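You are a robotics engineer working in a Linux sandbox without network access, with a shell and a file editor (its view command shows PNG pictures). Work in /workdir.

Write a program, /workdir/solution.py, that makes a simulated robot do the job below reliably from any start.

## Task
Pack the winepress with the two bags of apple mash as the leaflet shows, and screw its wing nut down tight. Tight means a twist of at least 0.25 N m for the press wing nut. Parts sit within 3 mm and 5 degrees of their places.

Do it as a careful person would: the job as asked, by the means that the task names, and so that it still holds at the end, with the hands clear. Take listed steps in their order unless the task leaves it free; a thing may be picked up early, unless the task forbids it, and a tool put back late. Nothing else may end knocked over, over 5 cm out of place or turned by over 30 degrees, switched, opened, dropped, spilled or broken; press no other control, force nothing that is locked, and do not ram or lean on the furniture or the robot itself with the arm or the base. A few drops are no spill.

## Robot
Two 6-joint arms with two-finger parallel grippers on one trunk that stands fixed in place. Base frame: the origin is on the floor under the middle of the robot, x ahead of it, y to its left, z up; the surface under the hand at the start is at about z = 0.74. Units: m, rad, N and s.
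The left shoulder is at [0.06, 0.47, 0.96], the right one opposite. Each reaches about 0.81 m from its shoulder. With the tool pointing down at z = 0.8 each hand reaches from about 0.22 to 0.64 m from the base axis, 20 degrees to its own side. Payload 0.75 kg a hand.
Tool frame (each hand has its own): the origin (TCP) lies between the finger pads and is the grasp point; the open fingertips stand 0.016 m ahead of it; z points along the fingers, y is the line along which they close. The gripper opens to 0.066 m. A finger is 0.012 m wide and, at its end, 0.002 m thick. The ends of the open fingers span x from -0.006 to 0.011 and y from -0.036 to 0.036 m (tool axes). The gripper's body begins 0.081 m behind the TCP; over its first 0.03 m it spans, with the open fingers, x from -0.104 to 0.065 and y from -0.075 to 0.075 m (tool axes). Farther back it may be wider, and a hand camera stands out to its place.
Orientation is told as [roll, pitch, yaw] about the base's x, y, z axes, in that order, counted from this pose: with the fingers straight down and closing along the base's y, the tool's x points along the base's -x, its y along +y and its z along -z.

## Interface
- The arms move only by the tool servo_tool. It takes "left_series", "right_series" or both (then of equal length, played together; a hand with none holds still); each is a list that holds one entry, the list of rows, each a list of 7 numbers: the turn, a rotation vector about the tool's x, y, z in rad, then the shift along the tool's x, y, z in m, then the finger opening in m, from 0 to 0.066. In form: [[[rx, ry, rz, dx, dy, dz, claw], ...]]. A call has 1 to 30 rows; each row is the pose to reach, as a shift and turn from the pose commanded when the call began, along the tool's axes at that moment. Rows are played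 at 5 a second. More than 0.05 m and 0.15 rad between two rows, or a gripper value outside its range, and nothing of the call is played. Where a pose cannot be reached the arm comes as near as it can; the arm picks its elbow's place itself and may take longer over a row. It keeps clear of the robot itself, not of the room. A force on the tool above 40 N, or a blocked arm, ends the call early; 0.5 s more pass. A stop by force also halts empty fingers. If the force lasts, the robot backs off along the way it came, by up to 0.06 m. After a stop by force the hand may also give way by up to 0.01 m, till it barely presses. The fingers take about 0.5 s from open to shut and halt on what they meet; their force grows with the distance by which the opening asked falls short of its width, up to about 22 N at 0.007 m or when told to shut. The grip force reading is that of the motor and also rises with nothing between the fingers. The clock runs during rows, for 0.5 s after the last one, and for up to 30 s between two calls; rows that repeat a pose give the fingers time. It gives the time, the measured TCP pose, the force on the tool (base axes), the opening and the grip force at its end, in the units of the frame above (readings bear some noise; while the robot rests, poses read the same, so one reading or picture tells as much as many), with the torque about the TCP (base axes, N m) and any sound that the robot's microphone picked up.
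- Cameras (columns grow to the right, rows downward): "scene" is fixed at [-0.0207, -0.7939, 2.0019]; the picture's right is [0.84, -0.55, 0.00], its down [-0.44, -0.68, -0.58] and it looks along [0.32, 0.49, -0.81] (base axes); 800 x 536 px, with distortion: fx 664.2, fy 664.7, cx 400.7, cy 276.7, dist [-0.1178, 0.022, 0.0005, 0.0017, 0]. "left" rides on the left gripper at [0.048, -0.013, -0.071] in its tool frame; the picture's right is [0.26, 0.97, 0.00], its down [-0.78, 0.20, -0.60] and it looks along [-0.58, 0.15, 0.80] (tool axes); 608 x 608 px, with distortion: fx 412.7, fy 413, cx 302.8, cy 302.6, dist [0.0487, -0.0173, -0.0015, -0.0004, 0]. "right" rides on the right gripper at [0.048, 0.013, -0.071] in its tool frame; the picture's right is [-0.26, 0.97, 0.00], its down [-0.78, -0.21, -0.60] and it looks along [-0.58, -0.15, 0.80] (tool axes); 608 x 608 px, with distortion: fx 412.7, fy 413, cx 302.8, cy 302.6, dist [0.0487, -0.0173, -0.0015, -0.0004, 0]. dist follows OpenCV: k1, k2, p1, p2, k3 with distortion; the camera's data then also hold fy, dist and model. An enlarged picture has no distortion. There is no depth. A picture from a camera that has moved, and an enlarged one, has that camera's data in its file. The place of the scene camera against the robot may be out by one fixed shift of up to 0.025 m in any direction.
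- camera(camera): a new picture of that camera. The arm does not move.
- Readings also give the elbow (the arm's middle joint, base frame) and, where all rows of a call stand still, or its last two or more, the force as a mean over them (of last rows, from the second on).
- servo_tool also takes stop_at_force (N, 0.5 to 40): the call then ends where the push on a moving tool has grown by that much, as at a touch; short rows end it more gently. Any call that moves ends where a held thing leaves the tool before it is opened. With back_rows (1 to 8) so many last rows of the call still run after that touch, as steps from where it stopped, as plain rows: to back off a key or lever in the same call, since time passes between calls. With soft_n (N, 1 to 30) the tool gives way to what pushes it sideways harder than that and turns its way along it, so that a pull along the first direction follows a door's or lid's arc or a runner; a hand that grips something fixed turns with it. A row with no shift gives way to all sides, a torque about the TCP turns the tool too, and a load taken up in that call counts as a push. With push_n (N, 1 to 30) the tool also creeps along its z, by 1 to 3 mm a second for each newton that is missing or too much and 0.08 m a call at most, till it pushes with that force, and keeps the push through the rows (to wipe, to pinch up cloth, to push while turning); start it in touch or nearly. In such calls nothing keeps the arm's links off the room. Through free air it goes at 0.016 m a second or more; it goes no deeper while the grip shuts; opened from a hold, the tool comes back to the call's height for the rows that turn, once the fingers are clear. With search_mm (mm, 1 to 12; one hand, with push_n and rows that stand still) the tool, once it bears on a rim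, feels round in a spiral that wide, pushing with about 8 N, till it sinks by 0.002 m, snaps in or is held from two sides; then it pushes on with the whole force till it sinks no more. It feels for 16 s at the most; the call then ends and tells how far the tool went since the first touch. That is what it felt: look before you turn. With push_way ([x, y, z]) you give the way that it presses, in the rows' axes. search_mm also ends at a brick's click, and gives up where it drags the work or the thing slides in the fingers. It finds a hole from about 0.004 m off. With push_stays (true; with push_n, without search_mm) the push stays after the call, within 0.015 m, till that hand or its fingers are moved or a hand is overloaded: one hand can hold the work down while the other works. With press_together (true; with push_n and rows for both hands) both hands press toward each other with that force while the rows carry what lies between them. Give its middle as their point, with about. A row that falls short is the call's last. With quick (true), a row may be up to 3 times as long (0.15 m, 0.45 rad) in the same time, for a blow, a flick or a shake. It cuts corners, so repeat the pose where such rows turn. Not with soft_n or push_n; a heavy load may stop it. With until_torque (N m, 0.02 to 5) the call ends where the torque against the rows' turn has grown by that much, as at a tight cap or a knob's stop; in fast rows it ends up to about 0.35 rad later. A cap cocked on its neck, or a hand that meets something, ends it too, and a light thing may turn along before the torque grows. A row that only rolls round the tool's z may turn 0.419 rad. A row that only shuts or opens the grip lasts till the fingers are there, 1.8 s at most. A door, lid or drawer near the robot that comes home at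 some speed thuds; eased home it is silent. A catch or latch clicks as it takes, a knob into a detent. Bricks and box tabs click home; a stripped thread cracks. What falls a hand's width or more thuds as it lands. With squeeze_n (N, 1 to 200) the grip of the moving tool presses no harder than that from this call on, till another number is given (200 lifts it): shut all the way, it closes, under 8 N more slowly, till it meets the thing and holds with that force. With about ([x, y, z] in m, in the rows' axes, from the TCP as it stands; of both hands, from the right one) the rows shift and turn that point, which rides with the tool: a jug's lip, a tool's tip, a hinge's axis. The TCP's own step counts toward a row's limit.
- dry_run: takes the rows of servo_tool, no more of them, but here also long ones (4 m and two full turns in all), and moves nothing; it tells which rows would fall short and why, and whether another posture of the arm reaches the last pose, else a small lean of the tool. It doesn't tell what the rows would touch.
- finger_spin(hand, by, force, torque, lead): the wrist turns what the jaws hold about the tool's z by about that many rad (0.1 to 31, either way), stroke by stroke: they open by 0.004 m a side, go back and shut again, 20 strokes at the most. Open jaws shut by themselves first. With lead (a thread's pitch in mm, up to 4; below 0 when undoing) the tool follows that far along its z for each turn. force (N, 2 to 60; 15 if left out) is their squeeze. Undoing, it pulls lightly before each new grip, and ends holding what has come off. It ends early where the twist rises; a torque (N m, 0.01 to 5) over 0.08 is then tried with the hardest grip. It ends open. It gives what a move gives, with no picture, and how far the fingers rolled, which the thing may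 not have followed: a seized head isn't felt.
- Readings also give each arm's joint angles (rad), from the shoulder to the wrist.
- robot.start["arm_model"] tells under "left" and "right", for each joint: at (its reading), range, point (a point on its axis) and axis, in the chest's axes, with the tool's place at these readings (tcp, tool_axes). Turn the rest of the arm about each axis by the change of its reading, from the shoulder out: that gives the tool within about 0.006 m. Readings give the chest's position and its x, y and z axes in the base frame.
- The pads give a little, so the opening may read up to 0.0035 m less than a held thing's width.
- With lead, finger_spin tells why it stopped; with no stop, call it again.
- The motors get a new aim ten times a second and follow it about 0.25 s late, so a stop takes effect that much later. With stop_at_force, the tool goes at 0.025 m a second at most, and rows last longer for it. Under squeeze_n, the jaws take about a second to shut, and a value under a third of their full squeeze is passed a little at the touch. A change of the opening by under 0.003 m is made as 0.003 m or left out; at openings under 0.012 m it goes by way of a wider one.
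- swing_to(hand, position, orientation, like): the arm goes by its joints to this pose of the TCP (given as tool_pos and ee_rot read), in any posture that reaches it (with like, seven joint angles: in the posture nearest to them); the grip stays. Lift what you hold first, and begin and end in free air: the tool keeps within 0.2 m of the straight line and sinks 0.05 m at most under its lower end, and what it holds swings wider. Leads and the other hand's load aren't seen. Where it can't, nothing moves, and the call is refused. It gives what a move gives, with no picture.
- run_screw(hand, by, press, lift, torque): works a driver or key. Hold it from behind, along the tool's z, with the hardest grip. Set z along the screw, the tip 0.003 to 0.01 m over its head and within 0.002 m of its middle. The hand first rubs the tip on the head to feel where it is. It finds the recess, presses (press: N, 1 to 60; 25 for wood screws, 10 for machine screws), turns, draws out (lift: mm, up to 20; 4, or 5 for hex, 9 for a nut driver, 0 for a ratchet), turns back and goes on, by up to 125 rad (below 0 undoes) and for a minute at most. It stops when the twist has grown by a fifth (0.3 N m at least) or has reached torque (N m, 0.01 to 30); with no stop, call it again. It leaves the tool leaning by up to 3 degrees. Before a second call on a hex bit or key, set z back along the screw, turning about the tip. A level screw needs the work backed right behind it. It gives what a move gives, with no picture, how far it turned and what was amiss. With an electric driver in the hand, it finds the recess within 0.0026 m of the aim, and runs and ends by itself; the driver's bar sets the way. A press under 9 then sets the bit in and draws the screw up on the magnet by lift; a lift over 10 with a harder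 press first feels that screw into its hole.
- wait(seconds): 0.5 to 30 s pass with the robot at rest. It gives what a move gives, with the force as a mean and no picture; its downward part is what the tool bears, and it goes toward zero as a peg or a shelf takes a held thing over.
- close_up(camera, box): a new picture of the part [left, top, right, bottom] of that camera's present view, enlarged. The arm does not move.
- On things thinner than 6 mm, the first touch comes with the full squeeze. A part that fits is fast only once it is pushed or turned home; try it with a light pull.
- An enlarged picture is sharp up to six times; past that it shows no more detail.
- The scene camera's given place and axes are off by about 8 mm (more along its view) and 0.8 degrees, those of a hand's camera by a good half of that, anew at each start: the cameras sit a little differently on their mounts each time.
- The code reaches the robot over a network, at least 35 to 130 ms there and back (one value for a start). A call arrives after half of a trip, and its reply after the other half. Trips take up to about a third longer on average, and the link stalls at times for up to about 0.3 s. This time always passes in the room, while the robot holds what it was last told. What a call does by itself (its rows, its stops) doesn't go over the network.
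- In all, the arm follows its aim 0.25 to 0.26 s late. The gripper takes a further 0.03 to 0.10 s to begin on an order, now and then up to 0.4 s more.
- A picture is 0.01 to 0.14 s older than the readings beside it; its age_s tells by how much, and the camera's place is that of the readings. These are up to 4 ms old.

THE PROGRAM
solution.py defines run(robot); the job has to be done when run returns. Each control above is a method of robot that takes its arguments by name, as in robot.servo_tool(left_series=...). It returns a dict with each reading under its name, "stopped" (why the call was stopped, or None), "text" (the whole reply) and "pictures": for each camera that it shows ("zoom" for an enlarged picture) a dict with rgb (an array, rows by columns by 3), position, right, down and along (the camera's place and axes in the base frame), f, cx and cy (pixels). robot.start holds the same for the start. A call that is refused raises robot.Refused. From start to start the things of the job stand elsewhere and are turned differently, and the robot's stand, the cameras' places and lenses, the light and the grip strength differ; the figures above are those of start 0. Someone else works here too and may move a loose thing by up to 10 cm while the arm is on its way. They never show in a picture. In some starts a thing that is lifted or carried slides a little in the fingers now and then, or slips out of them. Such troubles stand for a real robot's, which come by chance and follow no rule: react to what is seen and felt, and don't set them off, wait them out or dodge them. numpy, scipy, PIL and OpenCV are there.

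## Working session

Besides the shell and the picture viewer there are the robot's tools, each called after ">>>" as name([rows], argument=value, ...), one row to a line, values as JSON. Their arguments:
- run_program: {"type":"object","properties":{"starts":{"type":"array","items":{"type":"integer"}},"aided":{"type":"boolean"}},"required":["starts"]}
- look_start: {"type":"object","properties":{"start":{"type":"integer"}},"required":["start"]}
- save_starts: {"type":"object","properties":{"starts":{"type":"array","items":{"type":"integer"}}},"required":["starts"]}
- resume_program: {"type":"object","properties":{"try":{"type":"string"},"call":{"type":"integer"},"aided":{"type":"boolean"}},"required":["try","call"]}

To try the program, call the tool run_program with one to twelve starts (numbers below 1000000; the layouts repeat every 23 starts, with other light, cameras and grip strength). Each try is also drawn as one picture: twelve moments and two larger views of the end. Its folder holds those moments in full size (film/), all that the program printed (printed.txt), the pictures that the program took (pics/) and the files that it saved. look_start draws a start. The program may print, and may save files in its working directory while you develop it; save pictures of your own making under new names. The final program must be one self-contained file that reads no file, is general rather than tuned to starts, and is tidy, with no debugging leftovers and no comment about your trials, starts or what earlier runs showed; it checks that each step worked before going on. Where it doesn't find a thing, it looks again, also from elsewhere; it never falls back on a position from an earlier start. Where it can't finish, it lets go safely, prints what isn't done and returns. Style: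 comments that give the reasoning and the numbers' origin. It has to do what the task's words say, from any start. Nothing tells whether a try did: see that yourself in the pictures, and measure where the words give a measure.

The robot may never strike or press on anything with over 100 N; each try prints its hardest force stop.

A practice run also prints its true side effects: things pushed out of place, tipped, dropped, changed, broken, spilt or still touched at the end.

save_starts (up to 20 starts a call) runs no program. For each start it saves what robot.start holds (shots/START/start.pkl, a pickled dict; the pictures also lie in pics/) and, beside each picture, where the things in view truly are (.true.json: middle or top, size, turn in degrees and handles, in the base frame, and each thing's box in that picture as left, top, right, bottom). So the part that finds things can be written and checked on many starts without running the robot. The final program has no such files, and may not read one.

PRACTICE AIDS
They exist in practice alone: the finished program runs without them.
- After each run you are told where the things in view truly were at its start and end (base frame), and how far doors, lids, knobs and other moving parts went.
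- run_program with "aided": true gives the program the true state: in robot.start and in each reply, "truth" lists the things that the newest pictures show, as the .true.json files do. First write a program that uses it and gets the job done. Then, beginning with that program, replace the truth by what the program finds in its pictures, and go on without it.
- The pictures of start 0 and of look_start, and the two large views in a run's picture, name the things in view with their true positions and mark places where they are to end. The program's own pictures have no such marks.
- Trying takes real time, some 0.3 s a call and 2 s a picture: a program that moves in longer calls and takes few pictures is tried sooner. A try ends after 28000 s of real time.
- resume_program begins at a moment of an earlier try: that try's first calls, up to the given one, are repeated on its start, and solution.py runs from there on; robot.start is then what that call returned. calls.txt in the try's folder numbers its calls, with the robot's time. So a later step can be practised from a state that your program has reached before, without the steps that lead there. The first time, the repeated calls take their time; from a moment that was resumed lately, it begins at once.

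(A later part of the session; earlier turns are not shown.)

>>> run_program(starts=[6901,6905,6908,9201,9205,9208], aided=true)

```text
start 6901: the program ran to its end; ended at 477 s after 252 calls; force stops 0; side effects: none; picture: runs/031_start6901/film.png
truly, at the start (base frame, m): apple mash bag middle [0.346, 0.088, 0.774], turned 105.0 degrees; basket half middle [0.637, 0.295, 0.785], turned 75.0 degrees; locking pin middle [0.321, -0.141, 0.768], turned -74.0 degrees; press board middle [0.337, 0.264, 0.755], turned -51.0 degrees; press block middle [0.313, -0.429, 0.751], turned -124.0 degrees; press block middle [0.586, -0.325, 0.751], turned -85.0 degrees; apple mash bag middle [0.54, 0.122, 0.774], turned -48.0 degrees; basket half middle [0.597, -0.14, 0.785], turned 73.0 degrees; locking pin middle [0.335, -0.191, 0.768], turned -74.0 degrees; press board middle [0.462, 0.316, 0.755], turned -68.0 degrees; press block middle [0.47, -0.283, 0.751], turned -1.0 degrees; press block middle [0.506, -0.381, 0.751], turned 98.0 degrees; press wing nut middle [0.452, -0.201, 0.757], turned 20.0 degrees; pin holder middle [0.328, -0.166, 0.755], turned -74.0 degrees
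truly, at the end (base frame, m): apple mash bag middle [0.331, 0.12, 0.762], turned -45.0 degrees; basket half middle [0.637, 0.295, 0.785], turned 75.0 degrees; locking pin middle [0.321, -0.141, 0.768], turned -74.0 degrees; press board middle [0.337, 0.264, 0.755], turned -51.0 degrees; press block middle [0.313, -0.429, 0.751], turned -124.0 degrees; press block middle [0.586, -0.325, 0.751], turned -85.0 degrees; apple mash bag middle [0.505, 0.135, 0.762], turned -64.0 degrees; basket half middle [0.597, -0.14, 0.785], turned 73.0 degrees; locking pin middle [0.335, -0.191, 0.768], turned -74.0 degrees; press board middle [0.462, 0.316, 0.755], turned -68.0 degrees; press block middle [0.47, -0.283, 0.751], turned -1.0 degrees; press block middle [0.506, -0.381, 0.751], turned 98.0 degrees; press wing nut middle [0.452, -0.201, 0.757], turned 20.0 degrees; pin holder middle [0.328, -0.166, 0.755], turned -74.0 degrees

start 6905: the program ran to its end; ended at 472 s after 257 calls; force stops 0; side effects: none; picture: runs/031_start6905/film.png
truly, at the start (base frame, m): apple mash bag middle [0.393, 0.115, 0.774], turned -157.0 degrees; basket half middle [0.508, 0.254, 0.785], turned 29.0 degrees; locking pin middle [0.342, -0.1, 0.768], turned -81.0 degrees; press board middle [0.351, 0.393, 0.755], turned 140.0 degrees; press block middle [0.323, -0.421, 0.751], turned -102.0 degrees; press block middle [0.407, -0.398, 0.751], turned 16.0 degrees; apple mash bag middle [0.34, 0.214, 0.774], turned 166.0 degrees; basket half middle [0.622, -0.002, 0.785], turned -97.0 degrees; locking pin middle [0.35, -0.151, 0.768], turned -81.0 degrees; press board middle [0.646, 0.406, 0.755], turned 113.0 degrees; press block middle [0.443, -0.288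, 0.751], turned 180.0 degrees; press block middle [0.563, -0.431, 0.751], turned 127.0 degrees; press wing nut middle [0.729, -0.328, 0.757], turned 75.0 degrees; pin holder middle [0.346, -0.125, 0.755], turned -81.0 degrees
truly, at the end (base frame, m): apple mash bag middle [0.526, 0.416, 0.762], turned 164.0 degrees; basket half middle [0.508, 0.254, 0.785], turned 29.0 degrees; locking pin middle [0.342, -0.1, 0.768], turned -81.0 degrees; press board middle [0.351, 0.393, 0.755], turned 140.0 degrees; press block middle [0.323, -0.421, 0.751], turned -102.0 degrees; press block middle [0.407, -0.398, 0.751], turned 16.0 degrees; apple mash bag middle [0.353, 0.239, 0.762], turned 12.0 degrees; basket half middle [0.622, -0.002, 0.785], turned -97.0 degrees; locking pin middle [0.35, -0.151, 0.768], turned -81.0 degrees; press board middle [0.646, 0.406, 0.755], turned 113.0 degrees; press block middle [0.443, -0.288, 0.751], turned 180.0 degrees; press block middle [0.563, -0.431, 0.751], turned 127.0 degrees; press wing nut middle [0.729, -0.328, 0.757], turned 75.0 degrees; pin holder middle [0.346, -0.125, 0.755], turned -81.0 degrees

start 6908: the program ran to its end; ended at 805 s after 349 calls; force stops 0; side effects: none; picture: runs/031_start6908/film.png
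truly, at the start (base frame, m): apple mash bag middle [0.461, 0.085, 0.774], turned 71.0 degrees; basket half middle [0.625, 0.012, 0.785], turned 105.0 degrees; locking pin middle [0.375, -0.301, 0.768], turned -102.0 degrees; press board middle [0.353, 0.212, 0.755], turned -91.0 degrees; press block middle [0.294, -0.379, 0.751], turned -87.0 degrees; press block middle [0.378, -0.549, 0.751], turned -116.0 degrees; apple mash bag middle [0.378, -0.225, 0.774], turned -11.0 degrees; basket half middle [0.63, -0.568, 0.785], turned -166.0 degrees; locking pin middle [0.364, -0.352, 0.768], turned -102.0 degrees; press board middle [0.577, 0.275, 0.755], turned 109.0 degrees; press block middle [0.412, -0.448, 0.751], turned 154.0 degrees; press block middle [0.639, -0.31, 0.751], turned 49.0 degrees; press wing nut middle [0.468, -0.334, 0.757], turned 90.0 degrees; pin holder middle [0.37, -0.327, 0.755], turned -102.0 degrees
truly, at the end (base frame, m): apple mash bag middle [0.475, 0.05, 0.762], turned -106.0 degrees; basket half middle [0.625, 0.012, 0.785], turned 105.0 degrees; locking pin middle [0.375, -0.301, 0.768], turned -102.0 degrees; press board middle [0.353, 0.212, 0.755], turned -91.0 degrees; press block middle [0.294, -0.379, 0.751], turned -87.0 degrees; press block middle [0.378, -0.549, 0.751], turned -116.0 degrees; apple mash bag middle [0.562, -0.423, 0.762], turned 60.0 degrees; basket half middle [0.63, -0.568, 0.785], turned -166.0 degrees; locking pin middle [0.364, -0.352, 0.768], turned -102.0 degrees; press board middle [0.577, 0.275, 0.755], turned 109.0 degrees; press block middle [0.412, -0.448, 0.751], turned 154.0 degrees; press block middle [0.639, -0.31, 0.751], turned 49.0 degrees; press wing nut middle [0.468, -0.334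, 0.757], turned 90.0 degrees; pin holder middle [0.37, -0.327, 0.755], turned -102.0 degrees; leaflet middle [0.823, -0.135, 0.873], turned -92.0 degrees

start 9201: the program ran to its end; ended at 595 s after 396 calls; force stops 0; side effects: none; picture: runs/031_start9201/film.png
truly, at the start (base frame, m): apple mash bag middle [0.346, 0.088, 0.774], turned 105.0 degrees; basket half middle [0.637, 0.295, 0.785], turned 75.0 degrees; locking pin middle [0.321, -0.141, 0.768], turned -74.0 degrees; press board middle [0.337, 0.264, 0.755], turned -51.0 degrees; press block middle [0.313, -0.429, 0.751], turned -124.0 degrees; press block middle [0.586, -0.325, 0.751], turned -85.0 degrees; apple mash bag middle [0.54, 0.122, 0.774], turned -48.0 degrees; basket half middle [0.597, -0.14, 0.785], turned 73.0 degrees; locking pin middle [0.335, -0.191, 0.768], turned -74.0 degrees; press board middle [0.462, 0.316, 0.755], turned -68.0 degrees; press block middle [0.47, -0.283, 0.751], turned -1.0 degrees; press block middle [0.506, -0.381, 0.751], turned 98.0 degrees; press wing nut middle [0.452, -0.201, 0.757], turned 20.0 degrees; pin holder middle [0.328, -0.166, 0.755], turned -74.0 degrees
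truly, at the end (base frame, m): apple mash bag middle [0.346, 0.088, 0.774], turned 105.0 degrees; basket half middle [0.415, -0.05, 0.841], turned 90.0 degrees; locking pin middle [0.321, -0.141, 0.768], turned -74.0 degrees; press board middle [0.337, 0.264, 0.755], turned -51.0 degrees; press block middle [0.313, -0.429, 0.751], turned -124.0 degrees; press block middle [0.584, -0.34, 0.751], turned -83.0 degrees; apple mash bag middle [0.54, 0.122, 0.774], turned -48.0 degrees; basket half middle [0.485, -0.05, 0.841], turned -89.0 degrees; locking pin middle [0.335, -0.191, 0.768], turned -74.0 degrees; press board middle [0.462, 0.316, 0.755], turned -68.0 degrees; press block middle [0.47, -0.283, 0.751], turned -1.0 degrees; press block middle [0.506, -0.381, 0.751], turned 98.0 degrees; press wing nut middle [0.452, -0.201, 0.757], turned 20.0 degrees; pin holder middle [0.328, -0.166, 0.755], turned -74.0 degrees; leaflet middle [0.808, -0.056, 0.873], turned -101.0 degrees

start 9205: the program ran to its end; ended at 703 s after 429 calls; force stops 0; side effects: none; picture: runs/031_start9205/film.png
truly, at the start (base frame, m): apple mash bag middle [0.393, 0.115, 0.774], turned -157.0 degrees; basket half middle [0.508, 0.254, 0.785], turned 29.0 degrees; locking pin middle [0.342, -0.1, 0.768], turned -81.0 degrees; press board middle [0.351, 0.393, 0.755], turned 140.0 degrees; press block middle [0.323, -0.421, 0.751], turned -102.0 degrees; press block middle [0.407, -0.398, 0.751], turned 16.0 degrees; apple mash bag middle [0.34, 0.214, 0.774], turned 166.0 degrees; basket half middle [0.622, -0.002, 0.785], turned -97.0 degrees; locking pin middle [0.35, -0.151, 0.768], turned -81.0 degrees; press board middle [0.646, 0.406,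 0.755], turned 113.0 degrees; press block middle [0.443, -0.288, 0.751], turned 180.0 degrees; press block middle [0.563, -0.431, 0.751], turned 127.0 degrees; press wing nut middle [0.729, -0.328, 0.757], turned 75.0 degrees; pin holder middle [0.346, -0.125, 0.755], turned -81.0 degrees
truly, at the end (base frame, m): apple mash bag middle [0.393, 0.115, 0.774], turned -157.0 degrees; basket half middle [0.464, 0.001, 0.841], turned 90.0 degrees; locking pin middle [0.342, -0.1, 0.768], turned -81.0 degrees; press board middle [0.351, 0.393, 0.755], turned 140.0 degrees; press block middle [0.323, -0.421, 0.751], turned -102.0 degrees; press block middle [0.407, -0.398, 0.751], turned 16.0 degrees; apple mash bag middle [0.34, 0.214, 0.774], turned 166.0 degrees; basket half middle [0.535, 0.0, 0.841], turned -91.0 degrees; locking pin middle [0.35, -0.151, 0.768], turned -81.0 degrees; press board middle [0.646, 0.406, 0.755], turned 113.0 degrees; press block middle [0.443, -0.288, 0.751], turned 180.0 degrees; press block middle [0.563, -0.431, 0.751], turned 127.0 degrees; press wing nut middle [0.729, -0.328, 0.757], turned 75.0 degrees; pin holder middle [0.346, -0.125, 0.755], turned -81.0 degrees; leaflet middle [0.813, 0.07, 0.873], turned -84.0 degrees

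start 9208: the program ran to its end; ended at 610 s after 407 calls; force stops 0; side effects: none; picture: runs/031_start9208/film.png
truly, at the start (base frame, m): apple mash bag middle [0.461, 0.085, 0.774], turned 71.0 degrees; basket half middle [0.625, 0.012, 0.785], turned 105.0 degrees; locking pin middle [0.375, -0.301, 0.768], turned -102.0 degrees; press board middle [0.353, 0.212, 0.755], turned -91.0 degrees; press block middle [0.294, -0.379, 0.751], turned -87.0 degrees; press block middle [0.378, -0.549, 0.751], turned -116.0 degrees; apple mash bag middle [0.378, -0.225, 0.774], turned -11.0 degrees; basket half middle [0.63, -0.568, 0.785], turned -166.0 degrees; locking pin middle [0.364, -0.352, 0.768], turned -102.0 degrees; press board middle [0.577, 0.275, 0.755], turned 109.0 degrees; press block middle [0.412, -0.448, 0.751], turned 154.0 degrees; press block middle [0.639, -0.31, 0.751], turned 49.0 degrees; press wing nut middle [0.468, -0.334, 0.757], turned 90.0 degrees; pin holder middle [0.37, -0.327, 0.755], turned -102.0 degrees
truly, at the end (base frame, m): apple mash bag middle [0.461, 0.085, 0.774], turned 71.0 degrees; basket half middle [0.466, -0.15, 0.841], turned 90.0 degrees; locking pin middle [0.375, -0.301, 0.768], turned -102.0 degrees; press board middle [0.353, 0.212, 0.755], turned -91.0 degrees; press block middle [0.294, -0.379, 0.751], turned -87.0 degrees; press block middle [0.378, -0.549, 0.751], turned -116.0 degrees; apple mash bag middle [0.378, -0.225, 0.774], turned -11.0 degrees; basket half middle [0.535, -0.148, 0.841], turned -89.0 degrees; locking pin middle [0.364, -0.352, 0.768], turned -102.0 degrees; press board middle [0.577, 0.275, 0.755], turned 109.0 degrees; press block middle [0.412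, -0.448, 0.751], turned 154.0 degrees; press block middle [0.639, -0.31, 0.751], turned 49.0 degrees; press wing nut middle [0.468, -0.334, 0.757], turned 90.0 degrees; pin holder middle [0.37, -0.327, 0.755], turned -102.0 degrees; leaflet middle [0.823, -0.135, 0.873], turned -92.0 degrees
```

```bash
cd /workdir; for s in 6901 6905 6908; do echo == $s; grep -E "TROUBLE|SOUND|STOPPED|SHORT|PICK|SHOVE|stroke|MADE|Trace|Error" runs/031_start$s/log.txt | cut -c1-220; done
```

```text
== 6901
[59 142] PICK bag left [0.53 0.1  0.78] site [31.  0. 50.] lean 10 
[74 163] SHOVE bag [0.5  0.12 0.76] ('left', 'travel', array([0.06, 0.03, 0.  ]), 'z', array([ 0.35,  0.2 , -0.91]), 'n', 8)
[95 198] MADE OUT f102 bag [0.49 0.11 0.76] up [ 1.   -0.02  0.02] err [-1.  1.  3.] tilt 90
[95 198] PICK bag left [0.34 0.07 0.78] site [31.  0. 50.] lean 1 
[109 220] SHOVE bag [0.31 0.08 0.76] ('left', 'travel', array([0.05, 0.05, 0.  ]), 'z', array([ 0.29,  0.29, -0.91]), 'n', 8)
[131 272] MADE OUT f147 bag [0.32 0.09 0.76] up [-1.   -0.03  0.02] err [-1.  0.  1.] tilt 90
[132 272] SHOVE bag [0.49 0.11 0.77] ('left', 'travel', array([0.06, 0.03, 0.  ]), 'z', array([ 0.36,  0.19, -0.91]), 'n', 8)
[143 290]   stroke [455.51  89.42 789.69] [-3.7  2.1  0.9] [([0.327, 0.115, 0.762], 90), ([0.498, 0.131, 0.762], 90)]
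[145 293]   stroke [469.91  98.4  807.55] [ 0.1 -0.7 -1.3] [([0.327, 0.115, 0.762], 90), ([0.501, 0.133, 0.762], 90)]
[147 295]   stroke [490.39 109.96 823.23] [-0.8 -0.3 -1.9] [([0.327, 0.115, 0.762], 90), ([0.501, 0.133, 0.762], 90)]
[149 298]   stroke [514.13 121.57 830.88] [-2.2  3.8  1.3] [([0.327, 0.115, 0.762], 90), ([0.501, 0.133, 0.762], 90)]
[151 300]   stroke [531.39 130.78 831.15] [-3.7  2.3 -0.5] [([0.327, 0.115, 0.762], 90), ([0.501, 0.133, 0.762], 90)]
[152 302] SHOVED [ 2.3 -1.6 -1.8]
[165 328] MADE OUT f183 bag [0.49 0.11 0.77] up [1.   0.02 0.01] err [-2. -0.  3.] tilt 90
[165 328] SHOVE bag [0.32 0.09 0.76] ('left', 'travel', array([0.05, 0.05, 0.  ]), 'z', array([ 0.28,  0.3 , -0.91]), 'n', 8)
[174 346]   stroke [291.98  61.   790.17] [ 1.  -5.6 -1. ] [([0.327, 0.115, 0.762], 90), ([0.501, 0.133, 0.762], 90)]
[176 349]   stroke [305.01  74.18 810.28] [ 0.9 -3.1 -1.3] [([0.328, 0.117, 0.762], 90), ([0.501, 0.133, 0.762], 90)]
[178 351]   stroke [320.47  89.55 826.08] [ 1.8 -3.3 -1. ] [([0.328, 0.117, 0.762], 90), ([0.501, 0.133, 0.762], 90)]
[180 354]   stroke [339.47 110.06 832.09] [ 2.2 -3.5 -0.8] [([0.328, 0.117, 0.762], 90), ([0.501, 0.133, 0.762], 90)]
[182 356]   stroke [352.93 124.2  832.68] [ 2.6 -2.7 -1.2] [([0.328, 0.117, 0.762], 90), ([0.501, 0.133, 0.762], 90)]
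[183 358] SHOVED [-0.7 -0.3 -2. ]
[196 382] MADE OUT f221 bag [0.32 0.1  0.76] up [-1.   -0.02  0.01] err [-1. -0.  1.] tilt 90
[196 382] SHOVE bag [0.49 0.11 0.77] ('left', 'travel', array([0.06, 0.03, 0.  ]), 'z', array([ 0.36,  0.19, -0.91]), 'n', 8)
[207 403]   stroke [458.54  90.98 788.22] [-3.1  1.6  0.5] [([0.328, 0.117, 0.762], 90), ([0.501, 0.133, 0.762], 90)]
[209 406]   stroke [472.21  99.64 805.68] [-0.6 -0.4 -1. ] [([0.328, 0.117, 0.762], 90), ([0.505, 0.135, 0.762], 90)]
[211 408]   stroke [492.33 111.57 821.1 ] [-0.2  0.2 -2.2] [([0.328, 0.117, 0.762], 90), ([0.505, 0.135, 0.762], 90)]
[213 411]   stroke [517.2  123.15 829.01] [-1.1  0.9  0.1] [([0.328, 0.117, 0.762], 90), ([0.505, 0.135, 0.762], 90)]
[215 413]   stroke [534.3  131.29 830.25] [-3.8  2.5  0.1] [([0.328, 0.117, 0.762], 90), ([0.505, 0.135, 0.762], 90)]
[216 415] SHOVED [ 3.2 -3.3 -1.5]
[229 444] MADE OUT f258 bag [0.5  0.12 0.76] up [1.   0.02 0.  ] err [-2. -0.  2.] tilt 90
[229 444] SHOVE bag [0.32 0.1  0.76] ('left', 'travel', array([0.05, 0.05, 0.  ]), 'z', array([ 0.28,  0.29, -0.91]), 'n', 8)
[242 466]   stroke [293.63  64.42 789.63] [ 0.5 -4.2 -0.7] [([0.329, 0.118, 0.762], 90), ([0.505, 0.135, 0.762], 90)]
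[244 468]   stroke [306.51  77.67 808.64] [ 1.5 -3.1 -1.2] [([0.331, 0.12, 0.762], 90), ([0.505, 0.135, 0.762], 90)]
[246 470]   stroke [322.57  92.52 825.  ] [ 2.  -2.8 -1.1] [([0.331, 0.12, 0.762], 90), ([0.505, 0.135, 0.762], 90)]
[248 473]   stroke [341.48 113.13 830.95] [ 1.4 -2.9 -0.7] [([0.331, 0.12, 0.762], 90), ([0.505, 0.135, 0.762], 90)]
[250 475]   stroke [354.76 127.02 831.01] [ 1.4 -2.2 -2.2] [([0.331, 0.12, 0.762], 90), ([0.505, 0.135, 0.762], 90)]
[251 477] SHOVED [ 0.2  0.  -1.8]
== 6905
[60 140] PICK bag left [0.38 0.13 0.77] site [31.  0. 50.] lean 1 
[72 160] SHOVE bag [0.61 0.18 0.76] ('left', 'travel', array([0.02, 0.02, 0.  ]), 'z', array([ 0.13, -0.43, -0.89]), 'n', 4)
[72 160] SHOVE bag [0.61 0.18 0.76] ('left', 'travel', array([0.  , 0.03, 0.  ]), 'z', array([ 0.37, -0.41, -0.83]), 'n', 4)
[72 160] SHOVE bag [0.51 0.43 0.76] ('left', 'travel', array([-0.02, -0.07,  0.  ]), 'z', array([-0.11, -0.39, -0.91]), 'n', 8)
[95 201] MADE OUT f100 bag [0.52 0.44 0.77] up [ 1.   -0.01  0.01] err [ 1. -1.  3.] tilt 90
[95 201] PICK bag left [0.33 0.23 0.77] site [31.  0. 50.] lean 1 
[108 221] SHOVE bag [0.37 0.19 0.76] ('left', 'travel', array([-0.03,  0.01,  0.  ]), 'z', array([ 0.05,  0.2 , -0.98]), 'n', 4)
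[108 221] SHOVE bag [0.34 0.25 0.76] ('left', 'travel', array([ 0.02, -0.07,  0.  ]), 'z', array([-0.08, -0.44, -0.89]), 'n', 8)
[134 280] MADE OUT f140 bag [0.34 0.26 0.76] up [-1.   -0.01  0.03] err [-0.  3.  1.] tilt 90
[135 280] SHOVE bag [0.52 0.44 0.77] ('left', 'travel', array([-0.02, -0.07,  0.  ]), 'z', array([-0.09, -0.4 , -0.91]), 'n', 8)
[146 306]   stroke [526.86 483.55 786.13] [ 4.2  1.8 -1.6] [([0.528, 0.425, 0.762], 90), ([0.351, 0.242, 0.762], 90)]
[148 309]   stroke [523.89 465.58 805.99] [ 3.1  0.1 -2.4] [([0.526, 0.419, 0.762], 90), ([0.351, 0.242, 0.762], 90)]
[150 311]   stroke [516.81 442.47 821.62] [ 3.6 -0.5 -1.5] [([0.526, 0.419, 0.762], 90), ([0.351, 0.242, 0.762], 90)]
[152 314]   stroke [510.4  415.95 827.86] [ 3.8  0.1 -1.9] [([0.526, 0.419, 0.762], 90), ([0.351, 0.242, 0.762], 90)]
[154 316]   stroke [506.   398.02 828.24] [ 4.2  0.4 -1.2] [([0.526, 0.419, 0.762], 90), ([0.351, 0.242, 0.762], 90)]
[155 318] SHOVED [ 2.3  0.4 -0.8]
[168 342] MADE OUT f173 bag [0.51 0.44 0.77] up [1.   0.01 0.01] err [ 1. -1.  4.] tilt 90
[168 342] SHOVE bag [0.34 0.26 0.76] ('left', 'travel', array([ 0.02, -0.07,  0.  ]), 'z', array([-0.07, -0.44, -0.89]), 'n', 8)
[181 363]   stroke [331.68 302.32 791.93] [-2.1  1.5  1.8] [([0.526, 0.419, 0.762], 90), ([0.351, 0.242, 0.762], 90)]
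[183 366]   stroke [337.16 285.49 811.25] [-0.4 -0.2 -2.3] [([0.526, 0.419, 0.762], 90), ([0.352, 0.241, 0.762], 90)]
[185 368]   stroke [342.52 264.07 826.06] [-1.4  0.1 -2.5] [([0.526, 0.419, 0.762], 90), ([0.352, 0.241, 0.762], 90)]
[187 370]   stroke [349.54 236.97 833.4 ] [-2.2  1.1  0.2] [([0.526, 0.419, 0.762], 90), ([0.352, 0.241, 0.762], 90)]
[189 373]   stroke [354.2  218.74 833.9 ] [-2.3  1.4  0.2] [([0.526, 0.419, 0.762], 90), ([0.352, 0.241, 0.762], 90)]
[190 374] SHOVED [ 0.1 -0.8 -2. ]
[202 389] MADE OUT f211 bag [0.34 0.26 0.76] up [-1.   -0.01  0.03] err [1. 0. 1.] tilt 90
[202 389] SHOVE bag [0.51 0.44 0.77] ('left', 'travel', array([-0.02, -0.07,  0.  ]), 'z', array([-0.1 , -0.39, -0.91]), 'n', 8)
[213 410]   stroke [526.74 476.94 788.08] [ 4.6  0.7 -1.7] [([0.526, 0.418, 0.762], 90), ([0.352, 0.241, 0.762], 90)]
[215 412]   stroke [522.28 459.8  808.01] [ 3.2 -0.2 -2.8] [([0.526, 0.416, 0.762], 90), ([0.352, 0.241, 0.762], 90)]
[217 414]   stroke [516.64 436.96 822.71] [ 4.2  0.7 -1.9] [([0.526, 0.416, 0.762], 90), ([0.352, 0.241, 0.762], 90)]
[219 417]   stroke [508.46 411.53 829.81] [ 4.1  0.1 -1.2] [([0.526, 0.416, 0.762], 90), ([0.352, 0.241, 0.762], 90)]
[221 419]   stroke [504.7  392.85 828.99] [ 4.7  0.4 -0.7] [([0.526, 0.416, 0.762], 90), ([0.352, 0.241, 0.762], 90)]
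[222 421] SHOVED [ 0.5  0.2 -1.6]
[234 438] MADE OUT f246 bag [0.51 0.43 0.76] up [1.   0.03 0.01] err [ 0. -1.  2.] tilt 90
[234 438] SHOVE bag [0.34 0.26 0.76] ('left', 'travel', array([ 0.02, -0.07,  0.  ]), 'z', array([-0.08, -0.44, -0.89]), 'n', 8)
[247 460]   stroke [333.66 299.82 791.45] [-2.   0.8  2.1] [([0.526, 0.416, 0.762], 90), ([0.352, 0.241, 0.762], 90)]
[249 463]   stroke [338.89 284.99 811.49] [-0.4  0.  -1.1] [([0.526, 0.416, 0.762], 90), ([0.353, 0.239, 0.762], 90)]
[251 465]   stroke [343.57 261.84 826.59] [-0.2  0.2 -1.2] [([0.526, 0.416, 0.762], 90), ([0.353, 0.239, 0.762], 90)]
[253 468]   stroke [348.85 235.13 831.99] [-2.   1.2  0.3] [([0.526, 0.416, 0.762], 90), ([0.353, 0.239, 0.762], 90)]
[255 470]   stroke [354.16 218.15 832.59] [-1.3  0.6  0.8] [([0.526, 0.416, 0.762], 90), ([0.353, 0.239, 0.762], 90)]
[256 472] SHOVED [ 0.  -1.  -2.6]
== 6908
[64 162] PICK bag left [0.49 0.07 0.77] site [31.  0. 50.] lean 0 
[82 187] SHOVE bag [0.5  0.04 0.76] ('left', 'travel', array([ 0.07, -0.02,  0.  ]), 'z', array([ 0.39, -0.11, -0.91]), 'n', 8)
[105 237] MADE OUT f105 bag [0.49 0.04 0.76] up [1.   0.01 0.  ] err [ 0. -1.  1.] tilt 90
[105 237] MADE OUT f126 block None
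[112 261] MADE OUT f149 block [ 0.32 -0.39  0.75] up [0. 0. 1.] err [ 0. -0.  1.] tilt 0
[112 261] PICK bag right [ 0.4  -0.24  0.77] site [31.  0. 50.] lean 1 
[124 281] SHOVE bag [ 0.63 -0.44  0.76] ('right', 'travel', array([-0.02, -0.03,  0.  ]), 'z', array([ 0.24, -0.38, -0.89]), 'n', 4)
[124 281] SHOVE bag [ 0.58 -0.44  0.76] ('right', 'travel', array([ 0.06, -0.03,  0.  ]), 'z', array([ 0.35, -0.2 , -0.91]), 'n', 8)
[147 330] MADE OUT f189 bag [ 0.57 -0.43  0.76] up [-1.   -0.01  0.03] err [-1.  1.  0.] tilt 90
[148 330] SHOVE bag [0.49 0.04 0.76] ('left', 'travel', array([ 0.07, -0.02,  0.  ]), 'z', array([ 0.39, -0.11, -0.91]), 'n', 8)
[161 356]   stroke [448.41  49.68 785.62] [-2.4  3.3  0.2] [([0.462, 0.054, 0.762], 90), ([0.553, -0.419, 0.762], 90)]
[163 359]   stroke [463.66  44.23 806.11] [-0.8 -0.1 -2.3] [([0.467, 0.052, 0.762], 90), ([0.553, -0.419, 0.762], 90)]
[165 362]   stroke [484.98  37.98 819.31] [-2.6  2.5  0.9] [([0.467, 0.052, 0.762], 90), ([0.553, -0.419, 0.762], 90)]
[167 364]   stroke [512.7   30.86 826.81] [-2.   2.5  0.4] [([0.467, 0.052, 0.762], 90), ([0.553, -0.419, 0.762], 90)]
[169 366]   stroke [529.97  26.3  827.27] [-2.3  2.7  0.2] [([0.467, 0.052, 0.762], 90), ([0.553, -0.419, 0.762], 90)]
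[170 368] SHOVED [ 3.3 -2.7 -1.5]
[184 394] MADE OUT f227 bag None
[192 425] MADE OUT f253 bag None
[201 458] MADE OUT f278 bag [0.49 0.04 0.76] up [1.   0.01 0.01] err [-0.  1.  0.] tilt 90
[201 458] SHOVE bag [ 0.57 -0.43  0.76] ('right', 'travel', array([ 0.06, -0.03,  0.  ]), 'z', array([ 0.35, -0.2 , -0.91]), 'n', 8)
[210 478]   stroke [ 539.4  -413.54  788.05] [-3.  -0.1  0.3] [([0.467, 0.052, 0.762], 90), ([0.554, -0.419, 0.762], 90)]
[212 481]   stroke [ 553.23 -423.42  809.41] [ 0.1  0.5 -2.1] [([0.467, 0.052, 0.762], 90), ([0.557, -0.421, 0.762], 90)]
[214 484]   stroke [ 573.44 -435.03  824.5 ] [-2.9 -0.8  0.6] [([0.467, 0.052, 0.762], 90), ([0.557, -0.421, 0.762], 90)]
[216 486]   stroke [ 596.38 -447.8   831.67] [-3.3 -0.2 -0.1] [([0.467, 0.052, 0.762], 90), ([0.557, -0.421, 0.762], 90)]
[218 488]   stroke [ 613.73 -457.89  830.32] [-3.5 -0.8  1.8] [([0.467, 0.052, 0.762], 90), ([0.557, -0.421, 0.762], 90)]
[219 490] SHOVED [ 3.6 -0.1 -1.2]
[233 519] MADE OUT f316 bag [ 0.58 -0.44  0.76] up [-1.    0.    0.03] err [-1.  1.  0.] tilt 90
[233 519] SHOVE bag [0.49 0.04 0.76] ('left', 'travel', array([ 0.07, -0.02,  0.  ]), 'z', array([ 0.39, -0.11, -0.91]), 'n', 8)
[246 548]   stroke [449.19  48.64 784.76] [-3.3  3.   0.6] [([0.469, 0.052, 0.762], 90), ([0.557, -0.421, 0.762], 90)]
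[248 551]   stroke [468.13  43.36 806.19] [ 2.3 -2.3 -1.7] [([0.475, 0.05, 0.762], 90), ([0.557, -0.421, 0.762], 90)]
[250 553]   stroke [488.18  38.77 820.19] [-2.7  2.   0. ] [([0.475, 0.05, 0.762], 90), ([0.557, -0.421, 0.762], 90)]
[252 556]   stroke [514.05  31.56 827.93] [-2.4  3.2  0.7] [([0.475, 0.05, 0.762], 90), ([0.557, -0.421, 0.762], 90)]
[254 558]   stroke [532.62  24.17 828.05] [-2.4  3.6  1.1] [([0.475, 0.05, 0.762], 90), ([0.557, -0.421, 0.762], 90)]
[255 560] SHOVED [ 3.5 -3.7 -1.6]
[267 577] MADE OUT f354 bag None
[273 592] MADE OUT f380 bag None
[281 616] MADE OUT f405 bag None
[287 633] MADE OUT f431 bag None
[301 679] MADE OUT f457 bag None
[307 698] MADE OUT f483 bag None
[314 718] MADE OUT f508 bag None
[322 743] MADE OUT f533 bag None
[330 771] MADE OUT f558 bag None
[330 771] SHOVE bag [ 0.58 -0.44  0.76] ('right', 'travel', array([ 0.06, -0.04,  0.  ]), 'z', array([ 0.35, -0.2 , -0.91]), 'n', 8)
[339 793]   stroke [ 542.52 -414.7   785.95] [-3.9 -0.7  0.1] [([0.475, 0.05, 0.762], 90), ([0.557, -0.421, 0.762], 90)]
[341 796]   stroke [ 558.08 -423.09  807.36] [-0.9 -0.3 -1.6] [([0.475, 0.05, 0.762], 90), ([0.562, -0.423, 0.762], 90)]
[343 799]   stroke [ 577.08 -436.16  820.93] [-2.6 -1.5  0.2] [([0.475, 0.05, 0.762], 90), ([0.562, -0.423, 0.762], 90)]
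[345 801]   stroke [ 600.41 -448.79  828.69] [-2.8 -0.7  1.2] [([0.475, 0.05, 0.762], 90), ([0.562, -0.423, 0.762], 90)]
[347 803]   stroke [ 616.52 -459.92  827.8 ] [-3.6 -0.1 -0.1] [([0.475, 0.05, 0.762], 90), ([0.562, -0.423, 0.762], 90)]
[348 805] SHOVED [ 3.6  0.6 -1.3]
```

```bash
cd /workdir && for s in 9201 9205 9208; do echo == $s; grep -E "TROUBLE|SOUND|STOPPED|SHORT|PICK|SHOVE|stroke|MADE|Trace|Error|HANDED|SET DOWN" runs/031_start$s/log.txt | cut -c1-160; done
```

```text
== 9201
[57 138] PICK basket half left [0.63 0.28 0.78] site [61. 12. 86.] lean 9 
[79 175] SET DOWN True
[91 194] MADE OUT f101 basket half [0.53 0.2  0.78] up [-0.98  0.19  0.01] err [ 1. -1.  5.] tilt 90
[91 194] PICK basket half right [ 0.59 -0.15  0.78] site [ 61. -12.  86.] lean 20 
[115 240] SET DOWN True
[128 264] MADE OUT f138 basket half [ 0.59 -0.25  0.77] up [-0.98 -0.19  0.  ] err [-1. -1.  0.] tilt 90
[129 264] PICK basket half right [ 0.59 -0.25  0.77] site [ 16. -59.  42.] lean 38 
[209 350] PICK basket half right [ 0.48 -0.06  0.84] site [ 61. -12.  86.] lean 28 
[270 416] PICK basket half left [0.53 0.2  0.78] site [37. 50. 86.] lean 44 
[299 475] SET DOWN True
[300 475] PICK basket half left [0.48 0.17 0.79] site [61. 12. 86.] lean 29 
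== 9205
[55 129] PICK basket half right [0.65 0.   0.79] site [ 53. -33.  86.] lean 44 
[79 190] SET DOWN True
[92 217] MADE OUT f108 basket half [ 0.65 -0.11  0.77] up [-0.98 -0.19  0.  ] err [-1.  0.  1.] tilt 90
[92 217] PICK basket half left [0.54 0.26 0.79] site [ 61. -12.  86.] lean 0 
[124 283] SET DOWN True
[137 306] MADE OUT f153 basket half [0.53 0.24 0.77] up [-0.98 -0.19  0.  ] err [ 1. -0.  1.] tilt 90
[138 306] PICK basket half right [ 0.65 -0.11  0.77] site [ 16. -59.  42.] lean 38 
[233 410] PICK basket half right [0.57 0.   0.84] site [ 53. -33.  86.] lean 36 
[290 481] PICK basket half left [0.57 0.   0.84] site [53. 33. 86.] lean 44 
[324 524] PICK basket half left [0.53 0.24 0.77] site [ 16. -59.  42.] lean 38 
[353 580] SET DOWN True
[354 580] PICK basket half left [0.53 0.15 0.79] site [61. 12. 86.] lean 28 
== 9208
[61 149] PICK basket half right [ 0.59 -0.6   0.79] site [ 61. -12.  86.] lean 10 
[85 184] SET DOWN True
[97 208] MADE OUT f99 basket half [ 0.52 -0.47  0.77] up [-0.98 -0.2   0.  ] err [-1. -1.  1.] tilt 90
[97 208] PICK basket half left [ 0.59 -0.02  0.79] site [61. 12. 86.] lean 52 
[123 256] SET DOWN True
[136 278] MADE OUT f144 basket half [0.53 0.05 0.77] up [-0.98  0.19  0.01] err [-0. -0.  1.] tilt 90
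[137 278] PICK basket half right [ 0.52 -0.47  0.77] site [ 37. -50.  86.] lean 51 
[230 379] PICK basket half right [ 0.5  -0.18  0.84] site [ 61. -12.  86.] lean 36 
[283 434] PICK basket half left [0.53 0.05 0.77] site [16. 59. 42.] lean 38 
[313 491] SET DOWN True
[314 491] PICK basket half right [ 0.45 -0.01  0.79] site [53. 33. 86.] lean 28 
```

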